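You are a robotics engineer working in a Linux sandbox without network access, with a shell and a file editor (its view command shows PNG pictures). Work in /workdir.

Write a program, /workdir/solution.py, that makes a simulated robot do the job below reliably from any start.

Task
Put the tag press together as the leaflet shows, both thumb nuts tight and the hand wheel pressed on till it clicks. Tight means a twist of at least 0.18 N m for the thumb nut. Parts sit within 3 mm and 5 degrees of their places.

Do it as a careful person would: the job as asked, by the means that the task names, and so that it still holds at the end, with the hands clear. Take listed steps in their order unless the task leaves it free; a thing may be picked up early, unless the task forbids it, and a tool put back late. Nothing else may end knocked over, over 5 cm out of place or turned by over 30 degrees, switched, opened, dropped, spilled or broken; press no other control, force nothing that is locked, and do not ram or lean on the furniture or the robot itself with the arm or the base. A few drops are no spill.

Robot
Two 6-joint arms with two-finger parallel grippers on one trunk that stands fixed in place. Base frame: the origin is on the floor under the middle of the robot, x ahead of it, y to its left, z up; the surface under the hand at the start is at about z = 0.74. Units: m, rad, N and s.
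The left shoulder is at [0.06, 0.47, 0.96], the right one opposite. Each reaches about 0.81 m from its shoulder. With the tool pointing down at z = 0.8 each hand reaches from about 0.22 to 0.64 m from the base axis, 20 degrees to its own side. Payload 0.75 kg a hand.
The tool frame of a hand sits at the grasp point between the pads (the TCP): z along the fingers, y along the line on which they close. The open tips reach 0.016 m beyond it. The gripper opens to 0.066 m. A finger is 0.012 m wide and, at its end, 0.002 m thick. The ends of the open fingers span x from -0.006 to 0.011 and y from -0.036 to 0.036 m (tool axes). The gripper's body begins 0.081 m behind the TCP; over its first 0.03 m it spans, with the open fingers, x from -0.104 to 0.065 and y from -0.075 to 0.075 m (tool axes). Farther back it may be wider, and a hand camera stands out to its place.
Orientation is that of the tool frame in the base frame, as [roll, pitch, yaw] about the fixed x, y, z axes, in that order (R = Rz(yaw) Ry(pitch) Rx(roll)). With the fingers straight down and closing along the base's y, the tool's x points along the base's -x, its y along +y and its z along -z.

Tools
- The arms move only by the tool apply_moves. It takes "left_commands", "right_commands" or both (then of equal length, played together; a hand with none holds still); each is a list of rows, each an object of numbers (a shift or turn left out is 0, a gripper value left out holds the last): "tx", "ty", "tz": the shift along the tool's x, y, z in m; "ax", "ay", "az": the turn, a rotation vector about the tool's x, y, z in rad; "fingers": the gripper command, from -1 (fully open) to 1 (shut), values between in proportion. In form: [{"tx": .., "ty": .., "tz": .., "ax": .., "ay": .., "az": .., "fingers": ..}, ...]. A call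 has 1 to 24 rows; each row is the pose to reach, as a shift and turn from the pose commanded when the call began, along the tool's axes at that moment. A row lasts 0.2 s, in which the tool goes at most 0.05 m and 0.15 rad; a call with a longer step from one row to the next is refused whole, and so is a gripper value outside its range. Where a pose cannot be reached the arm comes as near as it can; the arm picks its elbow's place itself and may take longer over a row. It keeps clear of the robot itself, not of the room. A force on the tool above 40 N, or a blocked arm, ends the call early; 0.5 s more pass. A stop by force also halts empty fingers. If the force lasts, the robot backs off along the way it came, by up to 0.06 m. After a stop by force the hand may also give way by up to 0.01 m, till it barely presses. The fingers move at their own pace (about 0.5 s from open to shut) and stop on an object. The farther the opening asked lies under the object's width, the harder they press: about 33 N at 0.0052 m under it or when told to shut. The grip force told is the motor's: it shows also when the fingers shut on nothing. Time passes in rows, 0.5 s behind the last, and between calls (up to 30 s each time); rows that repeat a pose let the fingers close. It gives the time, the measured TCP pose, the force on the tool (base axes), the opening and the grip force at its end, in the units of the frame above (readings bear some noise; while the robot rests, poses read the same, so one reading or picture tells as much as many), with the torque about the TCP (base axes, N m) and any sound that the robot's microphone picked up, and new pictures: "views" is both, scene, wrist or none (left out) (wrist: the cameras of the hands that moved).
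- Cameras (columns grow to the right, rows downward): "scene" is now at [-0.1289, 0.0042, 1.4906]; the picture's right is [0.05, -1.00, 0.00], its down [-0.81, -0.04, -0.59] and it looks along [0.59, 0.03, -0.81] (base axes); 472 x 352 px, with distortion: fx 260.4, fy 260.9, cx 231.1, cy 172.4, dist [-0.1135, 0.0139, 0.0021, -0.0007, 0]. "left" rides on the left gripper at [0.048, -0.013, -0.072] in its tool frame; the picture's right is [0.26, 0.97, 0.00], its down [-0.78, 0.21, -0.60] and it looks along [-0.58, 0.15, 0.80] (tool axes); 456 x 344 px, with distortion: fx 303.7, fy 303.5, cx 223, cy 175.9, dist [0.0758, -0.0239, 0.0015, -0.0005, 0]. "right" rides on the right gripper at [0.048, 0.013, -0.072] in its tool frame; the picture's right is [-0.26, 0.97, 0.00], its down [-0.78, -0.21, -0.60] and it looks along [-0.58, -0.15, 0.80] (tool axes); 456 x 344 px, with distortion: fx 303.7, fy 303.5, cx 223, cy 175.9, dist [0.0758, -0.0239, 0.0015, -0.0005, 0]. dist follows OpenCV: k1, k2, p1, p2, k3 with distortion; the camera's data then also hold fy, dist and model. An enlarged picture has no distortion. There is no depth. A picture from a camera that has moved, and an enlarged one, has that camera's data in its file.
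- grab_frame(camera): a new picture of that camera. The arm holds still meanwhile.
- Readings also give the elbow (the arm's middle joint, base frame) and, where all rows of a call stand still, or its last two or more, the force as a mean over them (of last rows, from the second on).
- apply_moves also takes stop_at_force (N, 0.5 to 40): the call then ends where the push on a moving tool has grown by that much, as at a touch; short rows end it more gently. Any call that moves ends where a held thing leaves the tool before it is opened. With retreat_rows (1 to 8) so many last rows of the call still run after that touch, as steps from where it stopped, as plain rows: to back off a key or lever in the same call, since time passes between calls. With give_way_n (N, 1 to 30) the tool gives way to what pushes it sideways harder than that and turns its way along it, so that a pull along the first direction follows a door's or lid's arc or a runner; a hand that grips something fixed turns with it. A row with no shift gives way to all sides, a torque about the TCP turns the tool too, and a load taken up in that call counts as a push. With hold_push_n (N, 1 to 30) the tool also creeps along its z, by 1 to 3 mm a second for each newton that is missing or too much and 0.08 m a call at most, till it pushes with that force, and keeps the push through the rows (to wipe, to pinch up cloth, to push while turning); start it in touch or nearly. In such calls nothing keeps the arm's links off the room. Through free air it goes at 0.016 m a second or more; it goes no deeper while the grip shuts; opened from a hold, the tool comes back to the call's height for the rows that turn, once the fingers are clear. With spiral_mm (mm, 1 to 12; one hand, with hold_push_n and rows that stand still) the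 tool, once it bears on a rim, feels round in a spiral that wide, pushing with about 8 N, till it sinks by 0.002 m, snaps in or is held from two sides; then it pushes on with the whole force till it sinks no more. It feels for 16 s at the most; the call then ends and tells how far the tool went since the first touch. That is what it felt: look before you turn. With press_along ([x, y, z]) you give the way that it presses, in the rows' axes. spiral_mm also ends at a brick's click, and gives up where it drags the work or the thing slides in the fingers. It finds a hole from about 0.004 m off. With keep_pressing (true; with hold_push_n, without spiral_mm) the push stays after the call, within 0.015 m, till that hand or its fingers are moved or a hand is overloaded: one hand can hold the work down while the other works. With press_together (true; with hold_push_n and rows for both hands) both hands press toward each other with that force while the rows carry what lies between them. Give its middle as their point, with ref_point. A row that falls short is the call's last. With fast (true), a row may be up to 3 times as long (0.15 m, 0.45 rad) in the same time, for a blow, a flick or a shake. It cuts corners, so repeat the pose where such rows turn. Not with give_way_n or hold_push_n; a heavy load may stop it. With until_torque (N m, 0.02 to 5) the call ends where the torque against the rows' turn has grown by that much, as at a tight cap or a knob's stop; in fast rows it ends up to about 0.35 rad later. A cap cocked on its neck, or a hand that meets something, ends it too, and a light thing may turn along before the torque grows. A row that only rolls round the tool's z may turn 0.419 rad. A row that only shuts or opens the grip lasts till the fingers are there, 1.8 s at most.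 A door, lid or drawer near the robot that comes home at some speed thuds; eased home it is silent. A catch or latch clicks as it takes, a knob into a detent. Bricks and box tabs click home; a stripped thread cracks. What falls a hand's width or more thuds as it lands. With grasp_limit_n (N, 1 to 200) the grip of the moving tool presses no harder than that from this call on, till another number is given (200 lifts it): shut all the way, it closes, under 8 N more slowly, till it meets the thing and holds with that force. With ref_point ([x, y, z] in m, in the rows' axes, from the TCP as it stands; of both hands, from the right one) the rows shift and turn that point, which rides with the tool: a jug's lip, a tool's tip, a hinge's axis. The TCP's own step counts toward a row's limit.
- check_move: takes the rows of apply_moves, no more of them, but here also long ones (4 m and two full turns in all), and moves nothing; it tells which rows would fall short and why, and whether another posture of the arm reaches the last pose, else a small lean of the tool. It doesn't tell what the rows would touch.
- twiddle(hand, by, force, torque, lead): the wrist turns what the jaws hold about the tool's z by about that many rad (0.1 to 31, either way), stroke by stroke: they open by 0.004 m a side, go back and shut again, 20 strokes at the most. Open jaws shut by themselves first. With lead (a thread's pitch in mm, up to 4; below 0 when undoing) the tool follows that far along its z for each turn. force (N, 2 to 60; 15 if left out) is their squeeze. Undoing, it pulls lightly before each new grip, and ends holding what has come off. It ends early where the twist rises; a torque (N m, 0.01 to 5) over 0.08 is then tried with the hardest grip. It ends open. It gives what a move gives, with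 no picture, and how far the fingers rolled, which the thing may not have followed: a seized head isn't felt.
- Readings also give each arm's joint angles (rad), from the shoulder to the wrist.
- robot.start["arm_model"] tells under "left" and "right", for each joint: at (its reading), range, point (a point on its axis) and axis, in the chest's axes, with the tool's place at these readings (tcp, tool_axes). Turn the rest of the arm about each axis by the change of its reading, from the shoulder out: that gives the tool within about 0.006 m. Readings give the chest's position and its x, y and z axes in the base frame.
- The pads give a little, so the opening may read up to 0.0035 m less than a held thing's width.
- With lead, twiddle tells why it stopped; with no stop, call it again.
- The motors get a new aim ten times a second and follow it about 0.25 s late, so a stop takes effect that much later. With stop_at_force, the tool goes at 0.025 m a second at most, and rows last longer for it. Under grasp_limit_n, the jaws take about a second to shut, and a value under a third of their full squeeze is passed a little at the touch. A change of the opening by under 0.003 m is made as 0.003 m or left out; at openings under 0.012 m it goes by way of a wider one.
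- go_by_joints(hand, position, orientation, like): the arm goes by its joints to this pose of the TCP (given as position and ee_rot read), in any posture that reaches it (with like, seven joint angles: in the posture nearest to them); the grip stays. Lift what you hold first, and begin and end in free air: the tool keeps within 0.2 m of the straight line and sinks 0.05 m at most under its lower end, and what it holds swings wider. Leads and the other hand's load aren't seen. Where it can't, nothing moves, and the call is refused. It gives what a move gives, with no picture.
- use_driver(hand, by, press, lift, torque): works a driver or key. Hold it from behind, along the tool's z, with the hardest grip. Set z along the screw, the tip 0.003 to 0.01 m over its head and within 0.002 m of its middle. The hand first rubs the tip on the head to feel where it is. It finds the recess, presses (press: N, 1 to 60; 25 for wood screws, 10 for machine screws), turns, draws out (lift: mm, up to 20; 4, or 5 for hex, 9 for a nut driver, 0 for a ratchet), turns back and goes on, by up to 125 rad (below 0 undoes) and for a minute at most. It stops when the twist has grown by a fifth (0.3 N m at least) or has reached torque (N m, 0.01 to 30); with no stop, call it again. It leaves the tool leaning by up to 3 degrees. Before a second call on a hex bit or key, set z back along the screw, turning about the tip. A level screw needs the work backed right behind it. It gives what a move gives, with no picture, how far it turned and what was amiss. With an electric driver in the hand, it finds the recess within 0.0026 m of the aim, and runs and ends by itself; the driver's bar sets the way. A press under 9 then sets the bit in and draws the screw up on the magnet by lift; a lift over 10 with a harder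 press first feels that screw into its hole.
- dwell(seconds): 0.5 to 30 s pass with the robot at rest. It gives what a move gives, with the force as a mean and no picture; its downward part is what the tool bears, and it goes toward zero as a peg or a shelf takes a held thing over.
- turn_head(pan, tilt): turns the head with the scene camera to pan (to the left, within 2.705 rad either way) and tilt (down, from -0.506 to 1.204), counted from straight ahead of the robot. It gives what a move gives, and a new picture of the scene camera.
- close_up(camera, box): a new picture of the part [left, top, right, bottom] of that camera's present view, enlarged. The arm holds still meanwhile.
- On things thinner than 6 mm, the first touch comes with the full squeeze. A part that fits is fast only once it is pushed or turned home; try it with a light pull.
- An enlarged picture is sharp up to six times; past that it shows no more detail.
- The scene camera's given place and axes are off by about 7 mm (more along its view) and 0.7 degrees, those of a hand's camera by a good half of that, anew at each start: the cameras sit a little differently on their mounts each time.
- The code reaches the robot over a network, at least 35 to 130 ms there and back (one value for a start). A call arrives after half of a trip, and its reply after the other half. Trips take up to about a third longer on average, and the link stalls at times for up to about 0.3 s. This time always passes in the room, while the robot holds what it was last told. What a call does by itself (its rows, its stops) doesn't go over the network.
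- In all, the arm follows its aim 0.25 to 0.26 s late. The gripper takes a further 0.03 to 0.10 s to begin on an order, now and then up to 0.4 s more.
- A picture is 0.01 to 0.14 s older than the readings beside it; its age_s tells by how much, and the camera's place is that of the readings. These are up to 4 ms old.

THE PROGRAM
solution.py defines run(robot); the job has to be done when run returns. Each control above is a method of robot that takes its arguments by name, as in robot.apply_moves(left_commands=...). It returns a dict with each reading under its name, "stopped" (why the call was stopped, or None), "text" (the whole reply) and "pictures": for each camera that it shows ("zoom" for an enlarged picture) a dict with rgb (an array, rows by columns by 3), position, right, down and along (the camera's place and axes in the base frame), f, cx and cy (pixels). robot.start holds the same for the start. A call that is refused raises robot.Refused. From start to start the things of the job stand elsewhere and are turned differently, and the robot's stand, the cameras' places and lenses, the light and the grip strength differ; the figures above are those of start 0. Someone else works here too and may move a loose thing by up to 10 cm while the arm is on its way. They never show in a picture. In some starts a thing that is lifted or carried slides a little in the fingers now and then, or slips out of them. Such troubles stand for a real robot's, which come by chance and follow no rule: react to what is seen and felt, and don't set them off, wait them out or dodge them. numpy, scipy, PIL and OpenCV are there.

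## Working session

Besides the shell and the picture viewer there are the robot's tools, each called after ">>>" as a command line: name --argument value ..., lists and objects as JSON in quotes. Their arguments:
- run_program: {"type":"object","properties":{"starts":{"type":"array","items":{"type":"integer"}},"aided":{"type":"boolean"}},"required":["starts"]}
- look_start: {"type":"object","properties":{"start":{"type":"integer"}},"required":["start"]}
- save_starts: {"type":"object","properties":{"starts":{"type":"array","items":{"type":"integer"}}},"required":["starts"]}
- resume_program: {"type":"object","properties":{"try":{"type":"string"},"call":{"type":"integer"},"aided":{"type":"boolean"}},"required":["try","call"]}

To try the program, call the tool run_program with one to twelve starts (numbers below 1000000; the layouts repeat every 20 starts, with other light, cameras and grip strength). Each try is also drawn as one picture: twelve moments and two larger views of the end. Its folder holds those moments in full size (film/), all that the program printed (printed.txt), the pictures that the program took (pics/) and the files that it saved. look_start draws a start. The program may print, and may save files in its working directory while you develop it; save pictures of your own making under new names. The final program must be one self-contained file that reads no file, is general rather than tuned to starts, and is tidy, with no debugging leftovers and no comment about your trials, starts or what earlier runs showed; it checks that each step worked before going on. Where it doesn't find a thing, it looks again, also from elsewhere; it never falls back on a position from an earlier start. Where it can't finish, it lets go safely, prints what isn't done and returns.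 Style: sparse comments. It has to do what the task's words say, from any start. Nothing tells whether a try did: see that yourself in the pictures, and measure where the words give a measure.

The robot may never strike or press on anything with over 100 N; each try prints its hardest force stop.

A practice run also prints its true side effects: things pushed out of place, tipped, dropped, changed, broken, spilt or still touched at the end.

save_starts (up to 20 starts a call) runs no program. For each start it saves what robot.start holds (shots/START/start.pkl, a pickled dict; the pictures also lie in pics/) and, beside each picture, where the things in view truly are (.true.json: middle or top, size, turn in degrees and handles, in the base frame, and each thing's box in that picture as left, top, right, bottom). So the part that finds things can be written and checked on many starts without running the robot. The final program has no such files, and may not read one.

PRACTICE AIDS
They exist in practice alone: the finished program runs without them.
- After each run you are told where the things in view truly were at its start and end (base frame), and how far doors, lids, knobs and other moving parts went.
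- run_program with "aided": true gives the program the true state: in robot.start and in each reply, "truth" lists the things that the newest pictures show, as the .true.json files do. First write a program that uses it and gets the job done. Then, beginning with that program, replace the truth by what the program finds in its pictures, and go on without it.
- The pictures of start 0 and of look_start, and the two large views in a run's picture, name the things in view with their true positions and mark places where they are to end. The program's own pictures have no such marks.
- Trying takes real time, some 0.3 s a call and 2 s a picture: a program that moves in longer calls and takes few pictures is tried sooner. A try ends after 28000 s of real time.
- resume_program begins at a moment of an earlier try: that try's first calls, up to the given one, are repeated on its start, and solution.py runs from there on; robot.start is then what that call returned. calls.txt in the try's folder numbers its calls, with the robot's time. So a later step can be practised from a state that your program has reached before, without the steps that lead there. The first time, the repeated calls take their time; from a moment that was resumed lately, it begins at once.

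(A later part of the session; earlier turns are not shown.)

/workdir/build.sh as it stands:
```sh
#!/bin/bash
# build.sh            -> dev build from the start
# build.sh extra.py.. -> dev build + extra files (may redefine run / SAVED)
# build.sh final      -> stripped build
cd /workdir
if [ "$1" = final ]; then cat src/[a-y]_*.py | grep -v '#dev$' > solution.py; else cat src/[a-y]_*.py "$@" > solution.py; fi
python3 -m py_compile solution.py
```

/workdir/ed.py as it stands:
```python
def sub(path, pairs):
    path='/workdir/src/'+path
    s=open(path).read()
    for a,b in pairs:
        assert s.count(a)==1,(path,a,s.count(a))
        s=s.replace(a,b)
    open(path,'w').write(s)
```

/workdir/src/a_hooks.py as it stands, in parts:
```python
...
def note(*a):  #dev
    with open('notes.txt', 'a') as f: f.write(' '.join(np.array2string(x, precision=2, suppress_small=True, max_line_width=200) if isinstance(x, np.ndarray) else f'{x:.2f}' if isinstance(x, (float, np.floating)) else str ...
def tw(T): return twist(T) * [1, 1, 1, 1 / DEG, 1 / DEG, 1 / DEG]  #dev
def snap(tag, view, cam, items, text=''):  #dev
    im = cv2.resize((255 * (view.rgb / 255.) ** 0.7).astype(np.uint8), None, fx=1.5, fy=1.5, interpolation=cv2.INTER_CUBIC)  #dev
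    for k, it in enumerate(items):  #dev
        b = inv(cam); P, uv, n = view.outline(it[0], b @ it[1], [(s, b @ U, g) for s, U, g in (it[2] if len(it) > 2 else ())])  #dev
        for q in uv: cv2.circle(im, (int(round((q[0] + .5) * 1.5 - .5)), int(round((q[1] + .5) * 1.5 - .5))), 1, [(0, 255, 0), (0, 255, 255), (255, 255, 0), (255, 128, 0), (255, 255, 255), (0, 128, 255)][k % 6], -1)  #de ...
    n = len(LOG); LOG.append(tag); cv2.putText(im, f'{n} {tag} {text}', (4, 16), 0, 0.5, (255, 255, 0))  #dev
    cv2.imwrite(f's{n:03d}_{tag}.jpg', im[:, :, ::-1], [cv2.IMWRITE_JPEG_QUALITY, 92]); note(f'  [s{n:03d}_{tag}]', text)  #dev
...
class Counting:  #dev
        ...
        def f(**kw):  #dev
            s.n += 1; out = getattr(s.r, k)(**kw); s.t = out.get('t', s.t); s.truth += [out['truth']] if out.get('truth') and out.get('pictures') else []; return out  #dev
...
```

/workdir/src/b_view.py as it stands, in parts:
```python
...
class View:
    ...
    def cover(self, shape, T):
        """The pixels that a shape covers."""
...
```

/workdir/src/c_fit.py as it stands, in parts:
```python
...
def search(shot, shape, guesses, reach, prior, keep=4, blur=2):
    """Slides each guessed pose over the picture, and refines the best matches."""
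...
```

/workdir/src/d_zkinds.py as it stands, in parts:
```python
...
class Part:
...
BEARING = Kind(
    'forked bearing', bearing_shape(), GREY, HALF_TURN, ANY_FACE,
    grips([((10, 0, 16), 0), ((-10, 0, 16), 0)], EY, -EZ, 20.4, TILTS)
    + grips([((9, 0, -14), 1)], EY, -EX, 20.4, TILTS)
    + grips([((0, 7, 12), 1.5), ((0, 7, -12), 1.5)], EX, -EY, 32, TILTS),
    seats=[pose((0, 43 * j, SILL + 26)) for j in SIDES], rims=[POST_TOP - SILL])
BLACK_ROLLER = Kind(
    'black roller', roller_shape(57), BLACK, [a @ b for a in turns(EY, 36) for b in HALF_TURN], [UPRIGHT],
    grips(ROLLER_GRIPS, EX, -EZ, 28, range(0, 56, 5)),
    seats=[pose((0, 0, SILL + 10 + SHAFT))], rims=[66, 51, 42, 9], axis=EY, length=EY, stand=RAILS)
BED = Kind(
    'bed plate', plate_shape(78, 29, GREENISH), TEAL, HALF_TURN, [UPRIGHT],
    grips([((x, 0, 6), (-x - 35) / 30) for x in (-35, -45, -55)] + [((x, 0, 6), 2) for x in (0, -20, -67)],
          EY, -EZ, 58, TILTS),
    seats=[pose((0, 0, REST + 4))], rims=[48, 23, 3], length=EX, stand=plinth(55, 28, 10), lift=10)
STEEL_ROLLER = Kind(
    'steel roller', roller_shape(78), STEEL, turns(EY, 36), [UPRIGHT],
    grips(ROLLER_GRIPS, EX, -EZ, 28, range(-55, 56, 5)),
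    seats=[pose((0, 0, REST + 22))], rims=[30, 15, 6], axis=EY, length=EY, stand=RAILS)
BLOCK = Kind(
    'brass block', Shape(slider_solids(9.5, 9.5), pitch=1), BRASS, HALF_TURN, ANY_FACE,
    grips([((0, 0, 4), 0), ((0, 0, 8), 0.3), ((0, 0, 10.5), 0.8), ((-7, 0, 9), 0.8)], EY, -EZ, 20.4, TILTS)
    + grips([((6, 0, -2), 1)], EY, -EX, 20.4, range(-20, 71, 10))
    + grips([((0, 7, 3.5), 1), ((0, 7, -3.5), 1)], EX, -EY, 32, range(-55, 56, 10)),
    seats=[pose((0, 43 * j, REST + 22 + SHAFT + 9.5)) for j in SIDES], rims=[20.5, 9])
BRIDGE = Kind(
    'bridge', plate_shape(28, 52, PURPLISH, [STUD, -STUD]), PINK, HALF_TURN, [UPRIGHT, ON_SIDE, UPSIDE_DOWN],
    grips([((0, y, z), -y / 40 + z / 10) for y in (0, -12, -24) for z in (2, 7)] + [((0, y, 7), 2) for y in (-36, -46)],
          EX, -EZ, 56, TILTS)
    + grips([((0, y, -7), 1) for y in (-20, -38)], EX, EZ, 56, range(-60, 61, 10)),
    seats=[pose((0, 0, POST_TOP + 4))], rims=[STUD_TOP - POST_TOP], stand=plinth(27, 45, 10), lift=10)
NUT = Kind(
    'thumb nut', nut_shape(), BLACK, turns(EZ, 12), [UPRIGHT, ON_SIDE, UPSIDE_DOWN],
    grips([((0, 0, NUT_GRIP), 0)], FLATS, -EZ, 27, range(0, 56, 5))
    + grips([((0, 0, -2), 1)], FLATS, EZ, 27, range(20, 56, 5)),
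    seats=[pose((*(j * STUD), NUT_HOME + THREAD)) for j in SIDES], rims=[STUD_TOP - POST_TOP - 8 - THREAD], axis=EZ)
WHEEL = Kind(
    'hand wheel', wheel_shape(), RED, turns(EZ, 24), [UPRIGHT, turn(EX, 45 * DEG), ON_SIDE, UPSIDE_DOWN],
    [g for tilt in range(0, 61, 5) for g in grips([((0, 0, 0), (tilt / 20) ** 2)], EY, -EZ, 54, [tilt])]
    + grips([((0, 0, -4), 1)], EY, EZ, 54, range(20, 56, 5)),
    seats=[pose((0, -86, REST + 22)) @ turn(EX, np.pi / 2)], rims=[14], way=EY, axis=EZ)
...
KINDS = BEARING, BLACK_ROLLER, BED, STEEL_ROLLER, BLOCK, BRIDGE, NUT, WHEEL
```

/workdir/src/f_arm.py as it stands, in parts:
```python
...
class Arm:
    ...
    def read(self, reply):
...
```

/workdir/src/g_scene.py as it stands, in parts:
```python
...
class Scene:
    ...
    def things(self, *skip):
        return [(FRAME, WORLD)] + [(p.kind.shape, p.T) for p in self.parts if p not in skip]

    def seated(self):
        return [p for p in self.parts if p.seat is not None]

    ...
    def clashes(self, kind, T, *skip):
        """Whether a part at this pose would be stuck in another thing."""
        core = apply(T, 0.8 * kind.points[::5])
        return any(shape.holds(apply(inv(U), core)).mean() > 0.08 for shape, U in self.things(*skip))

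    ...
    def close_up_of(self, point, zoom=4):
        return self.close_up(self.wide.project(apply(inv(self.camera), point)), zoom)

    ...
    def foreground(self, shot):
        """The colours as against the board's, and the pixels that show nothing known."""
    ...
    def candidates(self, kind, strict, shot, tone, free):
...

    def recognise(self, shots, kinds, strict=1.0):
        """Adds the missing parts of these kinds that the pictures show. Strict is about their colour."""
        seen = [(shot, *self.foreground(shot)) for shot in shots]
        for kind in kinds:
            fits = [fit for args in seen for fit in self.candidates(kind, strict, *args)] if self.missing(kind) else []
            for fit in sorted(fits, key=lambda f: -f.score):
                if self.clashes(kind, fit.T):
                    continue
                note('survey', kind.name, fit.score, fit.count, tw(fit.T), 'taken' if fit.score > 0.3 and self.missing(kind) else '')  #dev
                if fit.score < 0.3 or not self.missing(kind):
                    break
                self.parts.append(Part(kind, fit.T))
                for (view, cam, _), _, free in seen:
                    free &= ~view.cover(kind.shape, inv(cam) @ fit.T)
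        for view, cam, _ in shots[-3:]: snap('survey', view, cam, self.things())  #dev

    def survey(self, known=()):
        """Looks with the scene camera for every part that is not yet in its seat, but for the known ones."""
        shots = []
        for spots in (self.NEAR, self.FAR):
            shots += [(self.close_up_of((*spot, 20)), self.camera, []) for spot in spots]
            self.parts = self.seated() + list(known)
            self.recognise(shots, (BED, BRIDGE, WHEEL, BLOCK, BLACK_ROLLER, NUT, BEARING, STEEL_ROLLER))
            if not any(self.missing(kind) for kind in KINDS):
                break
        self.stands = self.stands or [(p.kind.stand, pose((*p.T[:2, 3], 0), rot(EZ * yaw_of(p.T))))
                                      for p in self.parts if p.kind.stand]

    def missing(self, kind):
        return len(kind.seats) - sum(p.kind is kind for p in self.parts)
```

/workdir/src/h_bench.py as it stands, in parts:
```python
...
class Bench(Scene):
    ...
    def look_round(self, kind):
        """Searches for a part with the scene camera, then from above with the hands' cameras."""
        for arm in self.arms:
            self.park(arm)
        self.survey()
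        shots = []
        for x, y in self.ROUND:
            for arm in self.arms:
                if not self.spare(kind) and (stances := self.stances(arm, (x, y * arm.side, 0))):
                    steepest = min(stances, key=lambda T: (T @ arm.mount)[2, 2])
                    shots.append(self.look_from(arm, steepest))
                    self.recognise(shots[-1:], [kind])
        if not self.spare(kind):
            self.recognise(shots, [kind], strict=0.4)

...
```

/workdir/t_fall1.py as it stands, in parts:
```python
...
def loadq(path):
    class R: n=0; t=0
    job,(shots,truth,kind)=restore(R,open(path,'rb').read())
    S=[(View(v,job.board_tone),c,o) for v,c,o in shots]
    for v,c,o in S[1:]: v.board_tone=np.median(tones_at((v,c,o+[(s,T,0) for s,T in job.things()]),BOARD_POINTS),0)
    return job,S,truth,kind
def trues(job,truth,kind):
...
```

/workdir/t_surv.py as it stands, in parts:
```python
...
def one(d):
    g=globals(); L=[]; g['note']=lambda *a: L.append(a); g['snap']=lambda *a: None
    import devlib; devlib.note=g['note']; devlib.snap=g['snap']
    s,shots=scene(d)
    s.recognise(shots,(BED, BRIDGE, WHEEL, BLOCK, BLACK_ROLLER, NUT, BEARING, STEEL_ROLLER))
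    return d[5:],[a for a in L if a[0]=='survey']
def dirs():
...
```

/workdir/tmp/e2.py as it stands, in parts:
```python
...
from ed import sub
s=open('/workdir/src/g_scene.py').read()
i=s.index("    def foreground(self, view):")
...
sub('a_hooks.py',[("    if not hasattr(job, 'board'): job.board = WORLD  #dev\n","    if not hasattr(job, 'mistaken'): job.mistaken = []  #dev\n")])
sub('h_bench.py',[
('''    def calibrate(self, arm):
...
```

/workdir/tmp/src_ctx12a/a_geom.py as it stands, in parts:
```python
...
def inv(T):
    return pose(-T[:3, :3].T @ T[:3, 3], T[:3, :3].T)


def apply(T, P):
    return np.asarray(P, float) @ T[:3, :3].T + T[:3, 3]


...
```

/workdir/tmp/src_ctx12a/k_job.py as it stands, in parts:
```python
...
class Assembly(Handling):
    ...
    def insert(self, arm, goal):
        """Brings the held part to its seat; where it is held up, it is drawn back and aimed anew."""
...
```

```bash
cd /workdir; python3 - <<'E'
import re
p='src/g_scene.py'; s=open(p).read()
a=s.index("    def recognise(self"); b=s.index("        self.stands = self.stands or")
s=s[:a]+'''    def recognise(self, shots, kinds, lenient=False):
        """Adds the missing parts of these kinds that the pictures show, if lenient also in an unusual light."""
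        seen = [(shot, *self.foreground(shot)) for shot in shots]
        strict, least = (0.4, 0.4) if lenient else (1, 0.3)
        for kind in kinds:
            before = np.inf
            while 0 < self.missing(kind) < before:
                before = self.missing(kind)
                fits = [fit for args in seen for fit in self.candidates(kind, strict, *args)]
                for fit in sorted(fits, key=lambda f: -f.score):
                    if self.clashes(kind, fit.T):
                        continue
                    note('survey', kind.name, fit.score, fit.count, tw(fit.T), lenient, 'taken' if fit.score > least and self.missing(kind) else '')  #dev
                    if fit.score < least or not self.missing(kind):
                        break
                    self.parts.append(Part(kind, fit.T))
                    for (view, cam, _), _, free in seen:
                        free &= ~view.cover(kind.shape, inv(cam) @ fit.T)
        for view, cam, _ in shots[-3:]: snap('survey', view, cam, self.things())  #dev

    def survey(self, known=()):
        """Looks with the scene camera for every part that is not yet in its seat, but for the known ones."""
        shots, plainest_first = [], (BED, BRIDGE, WHEEL, BLOCK, BLACK_ROLLER, NUT, BEARING, STEEL_ROLLER)
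        for spots in (self.NEAR, self.FAR):
            shots += [(self.close_up_of((*spot, 20)), self.camera, []) for spot in spots]
            self.parts = self.seated() + list(known)
            self.recognise(shots, plainest_first)
            if not any(self.missing(kind) for kind in KINDS):
                break
        else:
            self.recognise(shots, plainest_first, lenient=True)
'''+s[b:]
open(p,'w').write(s)
from ed import sub
sub('h_bench.py',[("strict=0.4)","lenient=True)")])
E
cat t_fall1.py | head -40; ls runs/*/q*_fallen.pkl | wc -l; cat t_fall2.py | head -30
```

```text
from devlib import *
import devlib
devlib.snap=lambda *a:None; devlib.note=lambda *a:None
NAMES={'forked bearing':'forked bearing','black roller':'black roller','bed plate':'press bed plate','steel roller':'steel roller','brass block':'brass pressure block','bridge':'press bridge','thumb nut':'thumb nut','hand wheel':'hand wheel'}
def loadq(path):
    class R: n=0; t=0
    job,(shots,truth,kind)=restore(R,open(path,'rb').read())
    S=[(View(v,job.board_tone),c,o) for v,c,o in shots]
    for v,c,o in S[1:]: v.board_tone=np.median(tones_at((v,c,o+[(s,T,0) for s,T in job.things()]),BOARD_POINTS),0)
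    return job,S,truth,kind
def trues(job,truth,kind):
    truth=truth[-9:]
    fr=[t for tt in truth for t in tt if t['name']=='tag press frame'][-1]
    F=pose((fr['centre'][0]*1000,fr['centre'][1]*1000,746),rot(EZ*((fr['yaw']+90+90)%180-90)*DEG))
    out=[]
    for tt in truth:
        for t in tt:
            if t['name']==NAMES[kind.name]:
                p=apply(inv(F),np.array(t['centre'])*1000)
                if all(np.linalg.norm(p-o[0])>3 for o in out) and all(np.linalg.norm(p-s.T[:3,3])>6 for s in job.seated() if s.kind is kind): out.append((p,t['tilt'],t['yaw']))
    return out
def one(f):
    job,shots,truth,kind=loadq(f); tr=trues(job,truth,kind); t0=time.time()
    s=f'{f[9:]} {kind.name} true '+' '.join(f'{p.round()} t{t}' for p,t,y in tr)
    for rep in range(job.missing(kind)):
        E=Evidence(job,kind,shots); best=E.best_pose(); seen=[]
        for fit in E.fits:
            if any(np.linalg.norm(offset(kind.nearest(fit.T,U),U)/np.repeat([2,5*DEG],3))<1 for U in seen): continue
            seen.append(fit.T)
            if len(seen)>2: break
            mid=apply(fit.T,(kind.shape.low+kind.shape.high)/2)
            d=min([np.linalg.norm(mid-p) for p,_,_ in tr]+[999])
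            s+=f'\n     {"*" if fit.T is best else " "} s{fit.score:.2f} v{fit.vote:.2f} n{fit.count} d{d:.0f} tilt{np.degrees(np.arccos(fit.T[2,2])):.0f} {mid.round()}'
            if len(seen)==1 and (d<3 and fit.score>0.4 and kind is not BRIDGE or fit.vote<0): break
        if best is None: break
        job.parts.append(Part(kind,best))
    return s+f'  {time.time()-t0:.0f}s'
if __name__=='__main__':
    from multiprocessing import Pool
    files=[f for a in (sys.argv[1:] or ['05*/q']) for f in sorted(glob.glob(f'runs/{a}*_fallen.pkl'))]
68
from t_fall1 import *
job,shots,truth,kind=loadq(glob.glob(f'runs/{sys.argv[1]}_fallen.pkl')[0]); print(trues(job,truth,kind))
print([t for t in truth[-1] if t['name']==NAMES[kind.name]])
E=Evidence(job,kind,shots); E.best_pose(); T=E.fits[0].T
ims=[]
p=trues(job,truth,kind)[0][0]
for v,c,o in E.shots:
    im=draw(v,[(kind.shape,inv(c)@T,[(s,inv(c)@U,g) for s,U,g in o])],2,1.3)
    u=(v.project(apply(inv(c),p))*2).astype(int); im=np.pad(im,((400,400),(400,400),(0,0)))
    u=np.clip(u,-200,[v.w*2+200,v.h*2+200])+400
    ims.append(im[u[1]-150:u[1]+150,u[0]-150:u[0]+150])
tile(ims,5)
```

```bash
cd /workdir; cat > tmp/t6.py <<'E'
import sys; sys.path.insert(0,'/workdir')
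from t_fall1 import *
cv2.setNumThreads(1)
def one(f):
    try: job,shots,truth,kind=loadq(f); tr=trues(job,truth,kind)
    except IndexError: return None
    for a in job.arms: a.other=None
    out=f'{f[9:30]} {kind.name}'
    flag=False
    for nm,S in (('scene',shots[:1]),('wrist',shots[1::2])):
        keep=list(job.parts)
        for len_ in (False,True):
            n=len(job.parts); job.recognise(S,[kind],len_)
            for p in job.parts[n:]:
                mid=apply(p.T,(kind.shape.low+kind.shape.high)/2); d=min([np.linalg.norm(mid-q) for q,_,_ in tr]+[999])
                out+=f' | {nm} {"len" if len_ else "str"} d{d:.0f}'+(f' {mid.round()}' if d>8 else ''); flag|=len_ or d>8
        job.parts=keep
    return out if flag else '.'
from multiprocessing import Pool
with Pool(2) as p:
    R=[r for r in p.imap(one,sorted(glob.glob('runs/05[0-5]*/q*_fallen.pkl'))) if r]
print(len(R)); print('\n'.join(r for r in R if r!='.'))
E
time OMP_NUM_THREADS=1 timeout 570 python3 tmp/t6.py
```

```text
31
start44/q089_fallen.p steel roller | scene str d9 [  6. -11.  72.] | wrist str d5
start44/q128_fallen.p brass block | wrist str d17 [  63. -285.    8.]
start44/q192_fallen.p bridge | scene str d70 [50.  4. 65.] | wrist str d163 [-91. -85.  14.]
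start44/q218_fallen.p bridge | scene str d132 [  86. -140.   -2.] | wrist str d104 [ -28. -143.   14.]
start44/q238_fallen.p bridge | scene str d119 [  85. -139.    8.] | wrist str d40 [  14. -112.   62.]
start48/q277_fallen.p bridge | wrist str d68 [-120.    0.   14.]
start44/q011_fallen.p bridge | scene str d70 [50.  4. 65.] | wrist str d161 [-92. -83.  15.]
real	1m55.869s
user	3m49.027s
sys	0m0.471s
```

```bash
cd /workdir; sed -i 's/^    return d\[5:\],\[a for a in L/    s.recognise(shots,KINDS,True)\n    return d[5:],[a for a in L/' t_surv.py; time OMP_NUM_THREADS=1 python3 t_surv.py; ./build.sh; cp -r src tmp/src_ctx13a
```

```text
053_start73 11 [('brass block', 0.35, 'taken'), ('black roller', 0.13, ''), ('thumb nut', 0.23, ''), ('forked bearing', 0.22, ''), ('steel roller', 0.12, '')]
058_start69 11 [('thumb nut', 0.28, ''), ('forked bearing', 0.32, 'taken'), ('forked bearing', 0.13, ''), ('steel roller', 0.23, ''), ('thumb nut', 0.17, '')]
057_start83 11 [('black roller', 0.13, ''), ('thumb nut', 0.17, ''), ('forked bearing', 0.37, 'taken'), ('forked bearing', 0.26, ''), ('steel roller', 0.24, '')]
058_start93 11 [('brass block', 0.34, 'taken'), ('black roller', 0.15, ''), ('thumb nut', 0.22, ''), ('forked bearing', 0.19, ''), ('steel roller', 0.17, '')]
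bed plate [0.49, 0.53, 0.55, 0.56, 0.57, 0.57] 0.61 | others [0.0, 0.0, 0.0, 0.0]
bridge [0.72, 0.72, 0.72, 0.73, 0.73, 0.73] 0.79 | others [0.05, 0.05, 0.06, 0.06]
hand wheel [0.38, 0.42, 0.45, 0.48, 0.52, 0.55] 0.69 | others []
brass block [0.34, 0.35, 0.49, 0.51, 0.51, 0.52] 0.68 | others [0.05, 0.09]
black roller [0.46, 0.47, 0.5, 0.51, 0.52, 0.52] 0.57 | others [0.18, 0.18, 0.2, 0.21]
thumb nut [0.43, 0.45, 0.47, 0.48, 0.48, 0.49] 0.69 | others [0.3, 0.3, 0.4, 0.42]
forked bearing [0.32, 0.37, 0.43, 0.43, 0.44, 0.44] 0.56 | others [0.26, 0.27, 0.28, 0.35]
steel roller [0.43, 0.44, 0.47, 0.47, 0.47, 0.48] 0.58 | others [0.28, 0.28, 0.31, 0.35]
real	4m19.440s
user	8m31.878s
sys	0m0.503s
```

>>> run_program --starts '[97,69,86,87]'

```text
start 97: the program ran to its end; ended at 1547 s after 822 calls; force stops 0; side effects: none; picture: runs/061_start97/film.png
truly, at the start (base frame, m): forked bearing middle [0.402, 0.039, 0.772], turned 81.0 degrees; brass pressure block middle [0.375, -0.063, 0.755], turned 110.0 degrees; forked bearing middle [0.407, 0.111, 0.772], turned 96.0 degrees; brass pressure block middle [0.402, -0.296, 0.755], turned 26.0 degrees; black roller middle [0.465, 0.115, 0.76], turned 0.0 degrees; steel roller middle [0.525, 0.104, 0.76], turned 1.0 degrees; press bed plate middle [0.59, 0.122, 0.76], turned 0.0 degrees; press bridge middle [0.588, -0.22, 0.76], turned -90.0 degrees; thumb nut middle [0.465, -0.243, 0.754], turned -8.0 degrees; thumb nut middle [0.336, -0.211, 0.751], turned 92.0 degrees; hand wheel middle [0.519, -0.337, 0.76], turned -49.0 degrees; tag press frame middle [0.5, -0.06, 0.807], turned -90.0 degrees; tag press board middle [0.49, -0.06, 0.748], turned -90.0 degrees
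truly, at the end (base frame, m): forked bearing middle [0.499, -0.015, 0.796], turned 89.0 degrees; brass pressure block middle [0.499, -0.015, 0.835], turned 89.0 degrees; forked bearing middle [0.498, -0.102, 0.796], turned -91.0 degrees; black roller middle [0.499, -0.058, 0.785], turned 0.0 degrees; steel roller middle [0.498, -0.068, 0.821], turned 172.0 degrees; press bed plate middle [0.5, -0.059, 0.803], turned 90.0 degrees; press bridge middle [0.498, -0.06, 0.85], turned -91.0 degrees; thumb nut middle [0.518, -0.102, 0.862], turned 85.0 degrees; thumb nut middle [0.479, -0.015, 0.862], turned -111.0 degrees; hand wheel middle [0.498, -0.136, 0.821], turned 179.0 degrees
A thumb nut is tight, at 0.39 N m.
A thumb nut is tight, at 0.35 N m.
The press is assembled.

start 69: the program ran to its end; ended at 1668 s after 862 calls; force stops 0; side effects: none; picture: runs/061_start69/film.png
truly, at the start (base frame, m): forked bearing middle [0.345, 0.165, 0.772], turned -90.0 degrees; brass pressure block middle [0.467, -0.238, 0.755], turned 84.0 degrees; forked bearing middle [0.359, 0.238, 0.772], turned -143.0 degrees; brass pressure block middle [0.305, -0.187, 0.755], turned 0.0 degrees; black roller middle [0.415, 0.215, 0.76], turned 0.0 degrees; steel roller middle [0.475, 0.205, 0.76], turned 1.0 degrees; press bed plate middle [0.54, 0.222, 0.76], turned 0.0 degrees; press bridge middle [0.538, -0.12, 0.76], turned -90.0 degrees; thumb nut middle [0.319, -0.092, 0.754], turned 10.0 degrees; thumb nut middle [0.326, -0.024, 0.754], turned -76.0 degrees; hand wheel middle [0.431, -0.118, 0.76], turned 159.0 degrees; tag press frame middle [0.45, 0.04, 0.807], turned -90.0 degrees; tag press board middle [0.44, 0.04, 0.748], turned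 -90.0 degrees; tag press leaflet middle [0.723, 0.068, 0.873], turned -86.0 degrees
truly, at the end (base frame, m): forked bearing middle [0.45, 0.08, 0.796], turned 92.0 degrees; brass pressure block middle [0.453, -0.007, 0.835], turned -88.0 degrees; forked bearing middle [0.453, -0.007, 0.796], turned 92.0 degrees; brass pressure block middle [0.45, 0.08, 0.835], turned 92.0 degrees; black roller middle [0.452, 0.037, 0.785], turned 2.0 degrees; steel roller middle [0.452, 0.027, 0.821], turned 2.0 degrees; press bed plate middle [0.453, 0.036, 0.803], turned -88.0 degrees; press bridge middle [0.451, 0.036, 0.85], turned -88.0 degrees; thumb nut middle [0.473, -0.006, 0.862], turned -97.0 degrees; thumb nut middle [0.43, 0.078, 0.862], turned -116.0 degrees; hand wheel middle [0.454, -0.041, 0.821], turned 2.0 degrees; tea towel middle [0.643, 0.477, 0.762], its own corners [[0.779, 0.491, 0.741], [0.659, 0.539, 0.741], [0.516, 0.393, 0.741], [0.623, 0.531, 0.77]], 20% lying open
Trying again: the brass block slipped out of the fingers
Trying again: the brass block slipped out of the fingers
A thumb nut is tight, at 0.40 N m.
A thumb nut is tight, at 0.40 N m.
The press is assembled.

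start 86: the program ran to its end; ended at 1751 s after 899 calls; force stops 0; side effects: none; picture: runs/061_start86/film.png
truly, at the start (base frame, m): forked bearing middle [0.395, 0.115, 0.772], turned -90.0 degrees; brass pressure block middle [0.363, -0.023, 0.755], turned 87.0 degrees; forked bearing middle [0.382, 0.057, 0.772], turned 178.0 degrees; brass pressure block middle [0.368, -0.24, 0.755], turned -159.0 degrees; black roller middle [0.465, 0.165, 0.76], turned 0.0 degrees; steel roller middle [0.525, 0.155, 0.76], turned 1.0 degrees; press bed plate middle [0.59, 0.172, 0.76], turned 0.0 degrees; press bridge middle [0.588, -0.17, 0.76], turned -90.0 degrees; thumb nut middle [0.533, -0.281, 0.754], turned 18.0 degrees; thumb nut middle [0.459, -0.264, 0.754], turned 29.0 degrees; hand wheel middle [0.506, -0.194, 0.76], turned -16.0 degrees; tag press frame middle [0.5, -0.01, 0.807], turned -90.0 degrees; tag press board middle [0.49, -0.01, 0.748], turned -90.0 degrees
truly, at the end (base frame, m): forked bearing middle [0.502, 0.029, 0.796], turned -92.0 degrees; forked bearing middle [0.499, -0.057, 0.796], turned 88.0 degrees; brass pressure block middle [0.502, 0.029, 0.835], turned 88.0 degrees; black roller middle [0.5, -0.014, 0.785], turned 178.0 degrees; steel roller middle [0.5, -0.024, 0.821], turned 12.0 degrees; press bed plate middle [0.501, -0.014, 0.803], turned 88.0 degrees; press bridge middle [0.5, -0.015, 0.85], turned -92.0 degrees; thumb nut middle [0.519, -0.058, 0.862], turned 67.0 degrees; thumb nut middle [0.482, 0.029, 0.862], turned 148.0 degrees; hand wheel middle [0.498, -0.091, 0.821], turned -2.0 degrees
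Trying again: the brass block slipped out of the fingers
Trying again: the bridge slipped out of the fingers
A thumb nut is tight, at 0.39 N m.
A thumb nut is tight, at 0.34 N m.
The press is assembled.

start 87: the program ran to its end; ended at 1402 s after 755 calls; force stops 0; side effects: none; picture: runs/061_start87/film.png
truly, at the start (base frame, m): forked bearing middle [0.383, 0.186, 0.772], turned -117.0 degrees; brass pressure block middle [0.527, -0.255, 0.752], turned 48.0 degrees; forked bearing middle [0.395, 0.225, 0.772], turned -90.0 degrees; brass pressure block middle [0.346, -0.019, 0.755], turned -89.0 degrees; black roller middle [0.465, 0.215, 0.76], turned -1.0 degrees; steel roller middle [0.525, 0.204, 0.76], turned 1.0 degrees; press bed plate middle [0.59, 0.222, 0.76], turned 0.0 degrees; press bridge middle [0.588, -0.12, 0.76], turned -90.0 degrees; thumb nut middle [0.37, 0.04, 0.754], turned 66.0 degrees; thumb nut middle [0.59, -0.21, 0.754], turned -89.0 degrees; hand wheel middle [0.446, -0.199, 0.76], turned 58.0 degrees; tag press frame middle [0.5, 0.04, 0.807], turned -90.0 degrees; tag press board middle [0.49, 0.04, 0.748], turned -90.0 degrees; tag press leaflet middle [0.771, 0.016, 0.873], turned -93.0 degrees
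truly, at the end (base frame, m): forked bearing middle [0.491, -0.004, 0.796], turned 86.0 degrees; brass pressure block middle [0.491, -0.005, 0.835], turned 87.0 degrees; forked bearing middle [0.496, 0.082, 0.796], turned 87.0 degrees; brass pressure block middle [0.496, 0.081, 0.835], turned -93.0 degrees; black roller middle [0.494, 0.039, 0.785], turned -4.0 degrees; steel roller middle [0.493, 0.028, 0.821], turned -4.0 degrees; press bed plate middle [0.493, 0.038, 0.803], turned 87.0 degrees; press bridge middle [0.493, 0.039, 0.85], turned -93.0 degrees; thumb nut middle [0.476, 0.083, 0.862], turned 43.0 degrees; thumb nut middle [0.511, -0.005, 0.862], turned -54.0 degrees; hand wheel middle [0.489, -0.039, 0.821], turned 176.0 degrees
A thumb nut is tight, at 0.40 N m.
A thumb nut is tight, at 0.33 N m.
The press is assembled.
```

```bash
cd /workdir; for s in 87 69 86 97; do echo "## $s"; grep -E "^track|^=====|^brace" runs/061_start$s/notes.txt | python3 -c "
import sys,re
last=''
for l in sys.stdin:
    if l.startswith('====='): last=l[6:].strip()
    elif l.startswith('track'):
        v=[float(x) for x in re.search(r'\[(.*)\]',l).group(1).split()]
        if max(abs(v[0]),abs(v[1]),abs(v[5])*1.7)>1.0: print('  before/at:',last,v)
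"; done; ls runs/061_start87/film
```

```text
## 87
  before/at: a brass block is not in its place [1.29, -0.41, 0.0, -0.0, 0.0, -0.37]
  before/at: a thumb nut is not in its place [-1.39, 1.53, -0.0, -0.0, -0.0, 0.51]
  before/at: a hand wheel is not in its place [-5.84, -3.0, -0.0, 0.0, -0.0, -3.85]
## 69
  before/at: a thumb nut is not in its place [-4.95, 0.09, 0.0, 0.0, 0.0, 0.15]
  before/at: a thumb nut is not in its place [-1.84, 2.31, 0.0, -0.0, 0.0, 0.92]
  before/at: a hand wheel is not in its place [1.9, -5.83, -0.0, 0.0, 0.0, 1.23]
## 86
  before/at: a forked bearing is not in its place [1.41, -0.06, -0.0, -0.0, 0.0, 0.1]
  before/at: a thumb nut is not in its place [-0.3, -7.22, -0.0, 0.0, -0.0, -2.24]
  before/at: a hand wheel is not in its place [-1.0, 1.96, -0.0, -0.0, -0.0, 0.64]
## 97
  before/at: a forked bearing is not in its place [-22.89, 11.69, 0.0, 0.0, -0.0, 0.12]
  before/at: a steel roller is not in its place [1.34, 0.21, 0.0, 0.0, -0.0, 0.14]
  before/at: a brass block is not in its place [-1.14, 0.01, 0.0, 0.0, 0.0, -0.13]
  before/at: a thumb nut is not in its place [-1.56, -1.62, 0.0, 0.0, 0.0, -1.01]
  before/at: a hand wheel is not in its place [-1.22, 2.68, 0.0, 0.0, -0.0, 0.42]
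00_0s.png
01_51s.png
02_104s.png
03_153s.png
04_221s.png
05_317s.png
06_492s.png
07_687s.png
08_854s.png
09_1004s.png
10_1235s.png
11_1402s.png
```

View /workdir/runs/061_start87/film.png

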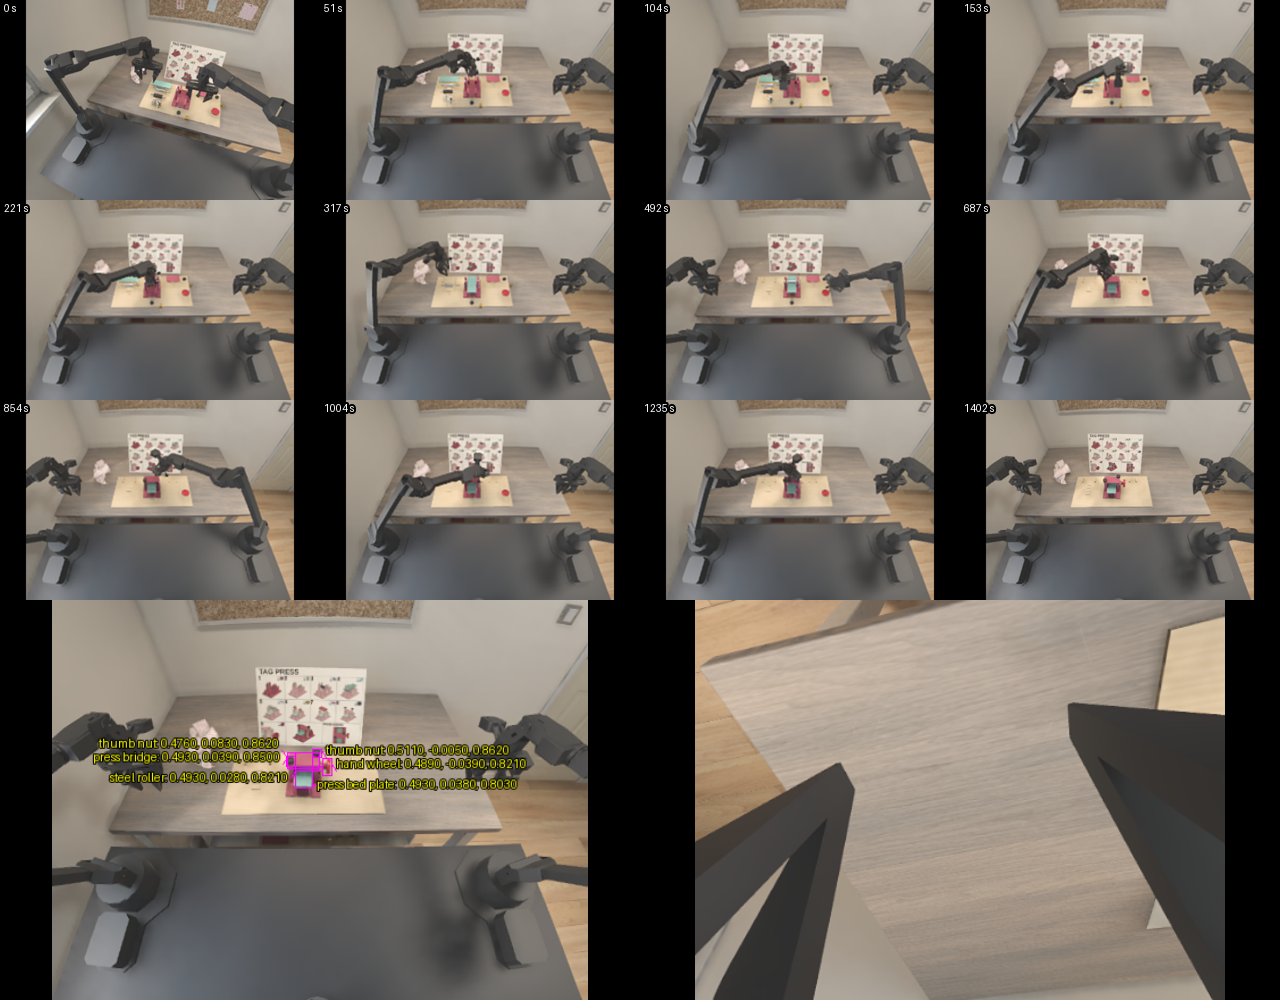

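```bash
cd /workdir; grep -n -B14 -A16 "track.*-22.89" runs/061_start97/notes.txt | cut -c1-160; grep -E "^track" runs/061_start97/notes.txt | head -8; grep -h "^track" runs/05*/notes.txt runs/061*/notes.txt | python3 -c "
import sys,re,numpy as np
for l in sys.stdin:
    v=[float(x) for x in re.search(r'\[(.*)\]',l).group(1).split()]
    if max(abs(v[0]),abs(v[1]))>9: print(l.strip())
"
```

```text
116-tips [0.86 0.8  0.73 0.88 0.84] [-3.02 -1.25  0.04] [0.06 0.06 0.25]
117-tips [0.86 0.8  0.73 0.88 0.84] [-3.02 -1.25  0.04] [0.06 0.06 0.25]
118-tips [0.86 0.8  0.73 0.88 0.83] [-3.01 -1.26  0.04] [0.06 0.06 0.25]
119-tips [0.86 0.8  0.73 0.87 0.84] [-3.04 -1.21  0.08] [0.06 0.06 0.25]
120-tips [0.86 0.8  0.73 0.87 0.84] [-3.04 -1.21  0.08] [0.06 0.06 0.25]
121-tips [0.86 0.8  0.73 0.87 0.84] [-3.04 -1.21  0.08] [0.06 0.06 0.25]
122-  [s035_tips] 0.86
123-  [s036_tips] 0.80
124-  [s037_tips] 0.73
125-  [s038_tips] 0.88
126-  [s039_tips] 0.84
127-board tone [5.04 0.18 0.23] 1308 [5.08 0.14 0.2 ] mount [3.   1.24 0.02]
128-calibrated right [ 0.11  0.06  0.2  -1.88  0.38  0.53] [ 3.18 12.28 -0.1 ] [-0.16 -0.26  0.07] [ 0.33 -3.04 -2.62] [-0.17 -0.17 -0.11  0.11  0.16 -0.04 -0.1
129-travel right [-157.64   80.    101.45    0.    170.     -0.  ] height 0
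130:track 0.10 1488 [-22.89  11.69   0.     0.    -0.     0.12]
131-  [s040_sight] 0.59 827 [ 0.9 -0.  -0.5 -0.1  0.1 -0.2]
132-  locate 0.62 392 other 0.62 392 True
133-  lying 0.61 0.62 [ 0.29 -0.05 -0.38 -0.01  0.04  0.01]
134-  [s041_locate] 0.61 392 [-0.4 -0.6  0.6  0.2 -0.  -0.4]
135-travel right [-135.76   79.29   78.57    0.61  169.99    0.25] height 0
136-  [s042_sight] 0.58 649 [ 1.4 -1.  -0.9 -0.3 -0.1 -0. ]
137-  lying 0.61 0.63 [ 0.15 -0.05 -0.24 -0.01  0.08 -0.02]
138-  [s043_locate] 0.61 389 [-1.   0.3  0.5 -0.  -0.   0.2]
139-  approach [ 1.25 -0.47 -0.6   0.19  0.15 -0.23] [-3.08 -4.53  2.1 ]
140-GRASP forked bearing miss [ 1.25 -0.47 -0.6   0.19  0.15 -0.23] after [ 1.28 -0.49 -0.49  0.12  0.27 -0.34] width 19.20 20.40 31.00
141-  [s044_hold] 0.67 0.68 250 [ 0.3  0.3 -0.6 -0.9  0.1 -0.5]
142-sight_near 196.26 [23.77 -0.37 -9.2   0.    0.    0.  ]
143-travel right [-34.55 -42.89 175.04   0.92 170.13  -1.24] height 100
144-  [s045_sight] 0.57 671 [ 0.2  0.7  0.1 -0.2 -0.   0.2]
145-travel right [ -9.55 -42.89 170.04   0.92 170.13  -1.24] height 140
146-  [s046_hold] 0.69 0.69 250 [ 0.2  0.1 -0.2 -0.  -0.  -0.3]
track 0.57 1419 [-0.14  0.04  0.    0.   -0.    0.04]
track 0.59 1522 [ 0.05 -0.12 -0.    0.    0.   -0.01]
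track 0.10 1488 [-22.89  11.69   0.     0.    -0.     0.12]
track 0.56 1589 [ 0.54  0.06 -0.    0.   -0.    0.01]
track 0.14 1585 [ 0.39  0.24 -0.   -0.   -0.    0.17]
track 0.53 1649 [ 0.68  0.22  0.   -0.    0.   -0.01]
track 0.55 1654 [ 1.34  0.21  0.    0.   -0.    0.14]
track 0.55 1655 [-0.1   0.03  0.    0.   -0.    0.02]
track 0.15 1365 [-26.77  -1.78   0.     0.     0.    -2.03]
track 0.45 1444 [-24.37  98.86  -0.     0.01   0.    38.06]
track 0.12 1734 [-16.11 -20.65   0.     0.     0.    -0.26]
track 0.11 1529 [ 0.16 24.11 -0.   -0.   -0.    0.19]
track 0.19 1571 [-21.49   7.52   0.     0.    -0.    -1.25]
track 0.16 1359 [-23.34   7.14  -0.    -0.     0.    -0.65]
track 0.53 1248 [-9.11 10.96  0.    0.   -0.    0.06]
track 0.17 1543 [-28.29  -2.31  -0.     0.     0.    -1.62]
track 0.22 1434 [-18.34  -0.61  -0.     0.     0.     0.5 ]
track 0.11 1543 [-9.5  11.08 -0.    0.    0.   -1.78]
track 0.10 1488 [-22.89  11.69   0.     0.    -0.     0.12]
```

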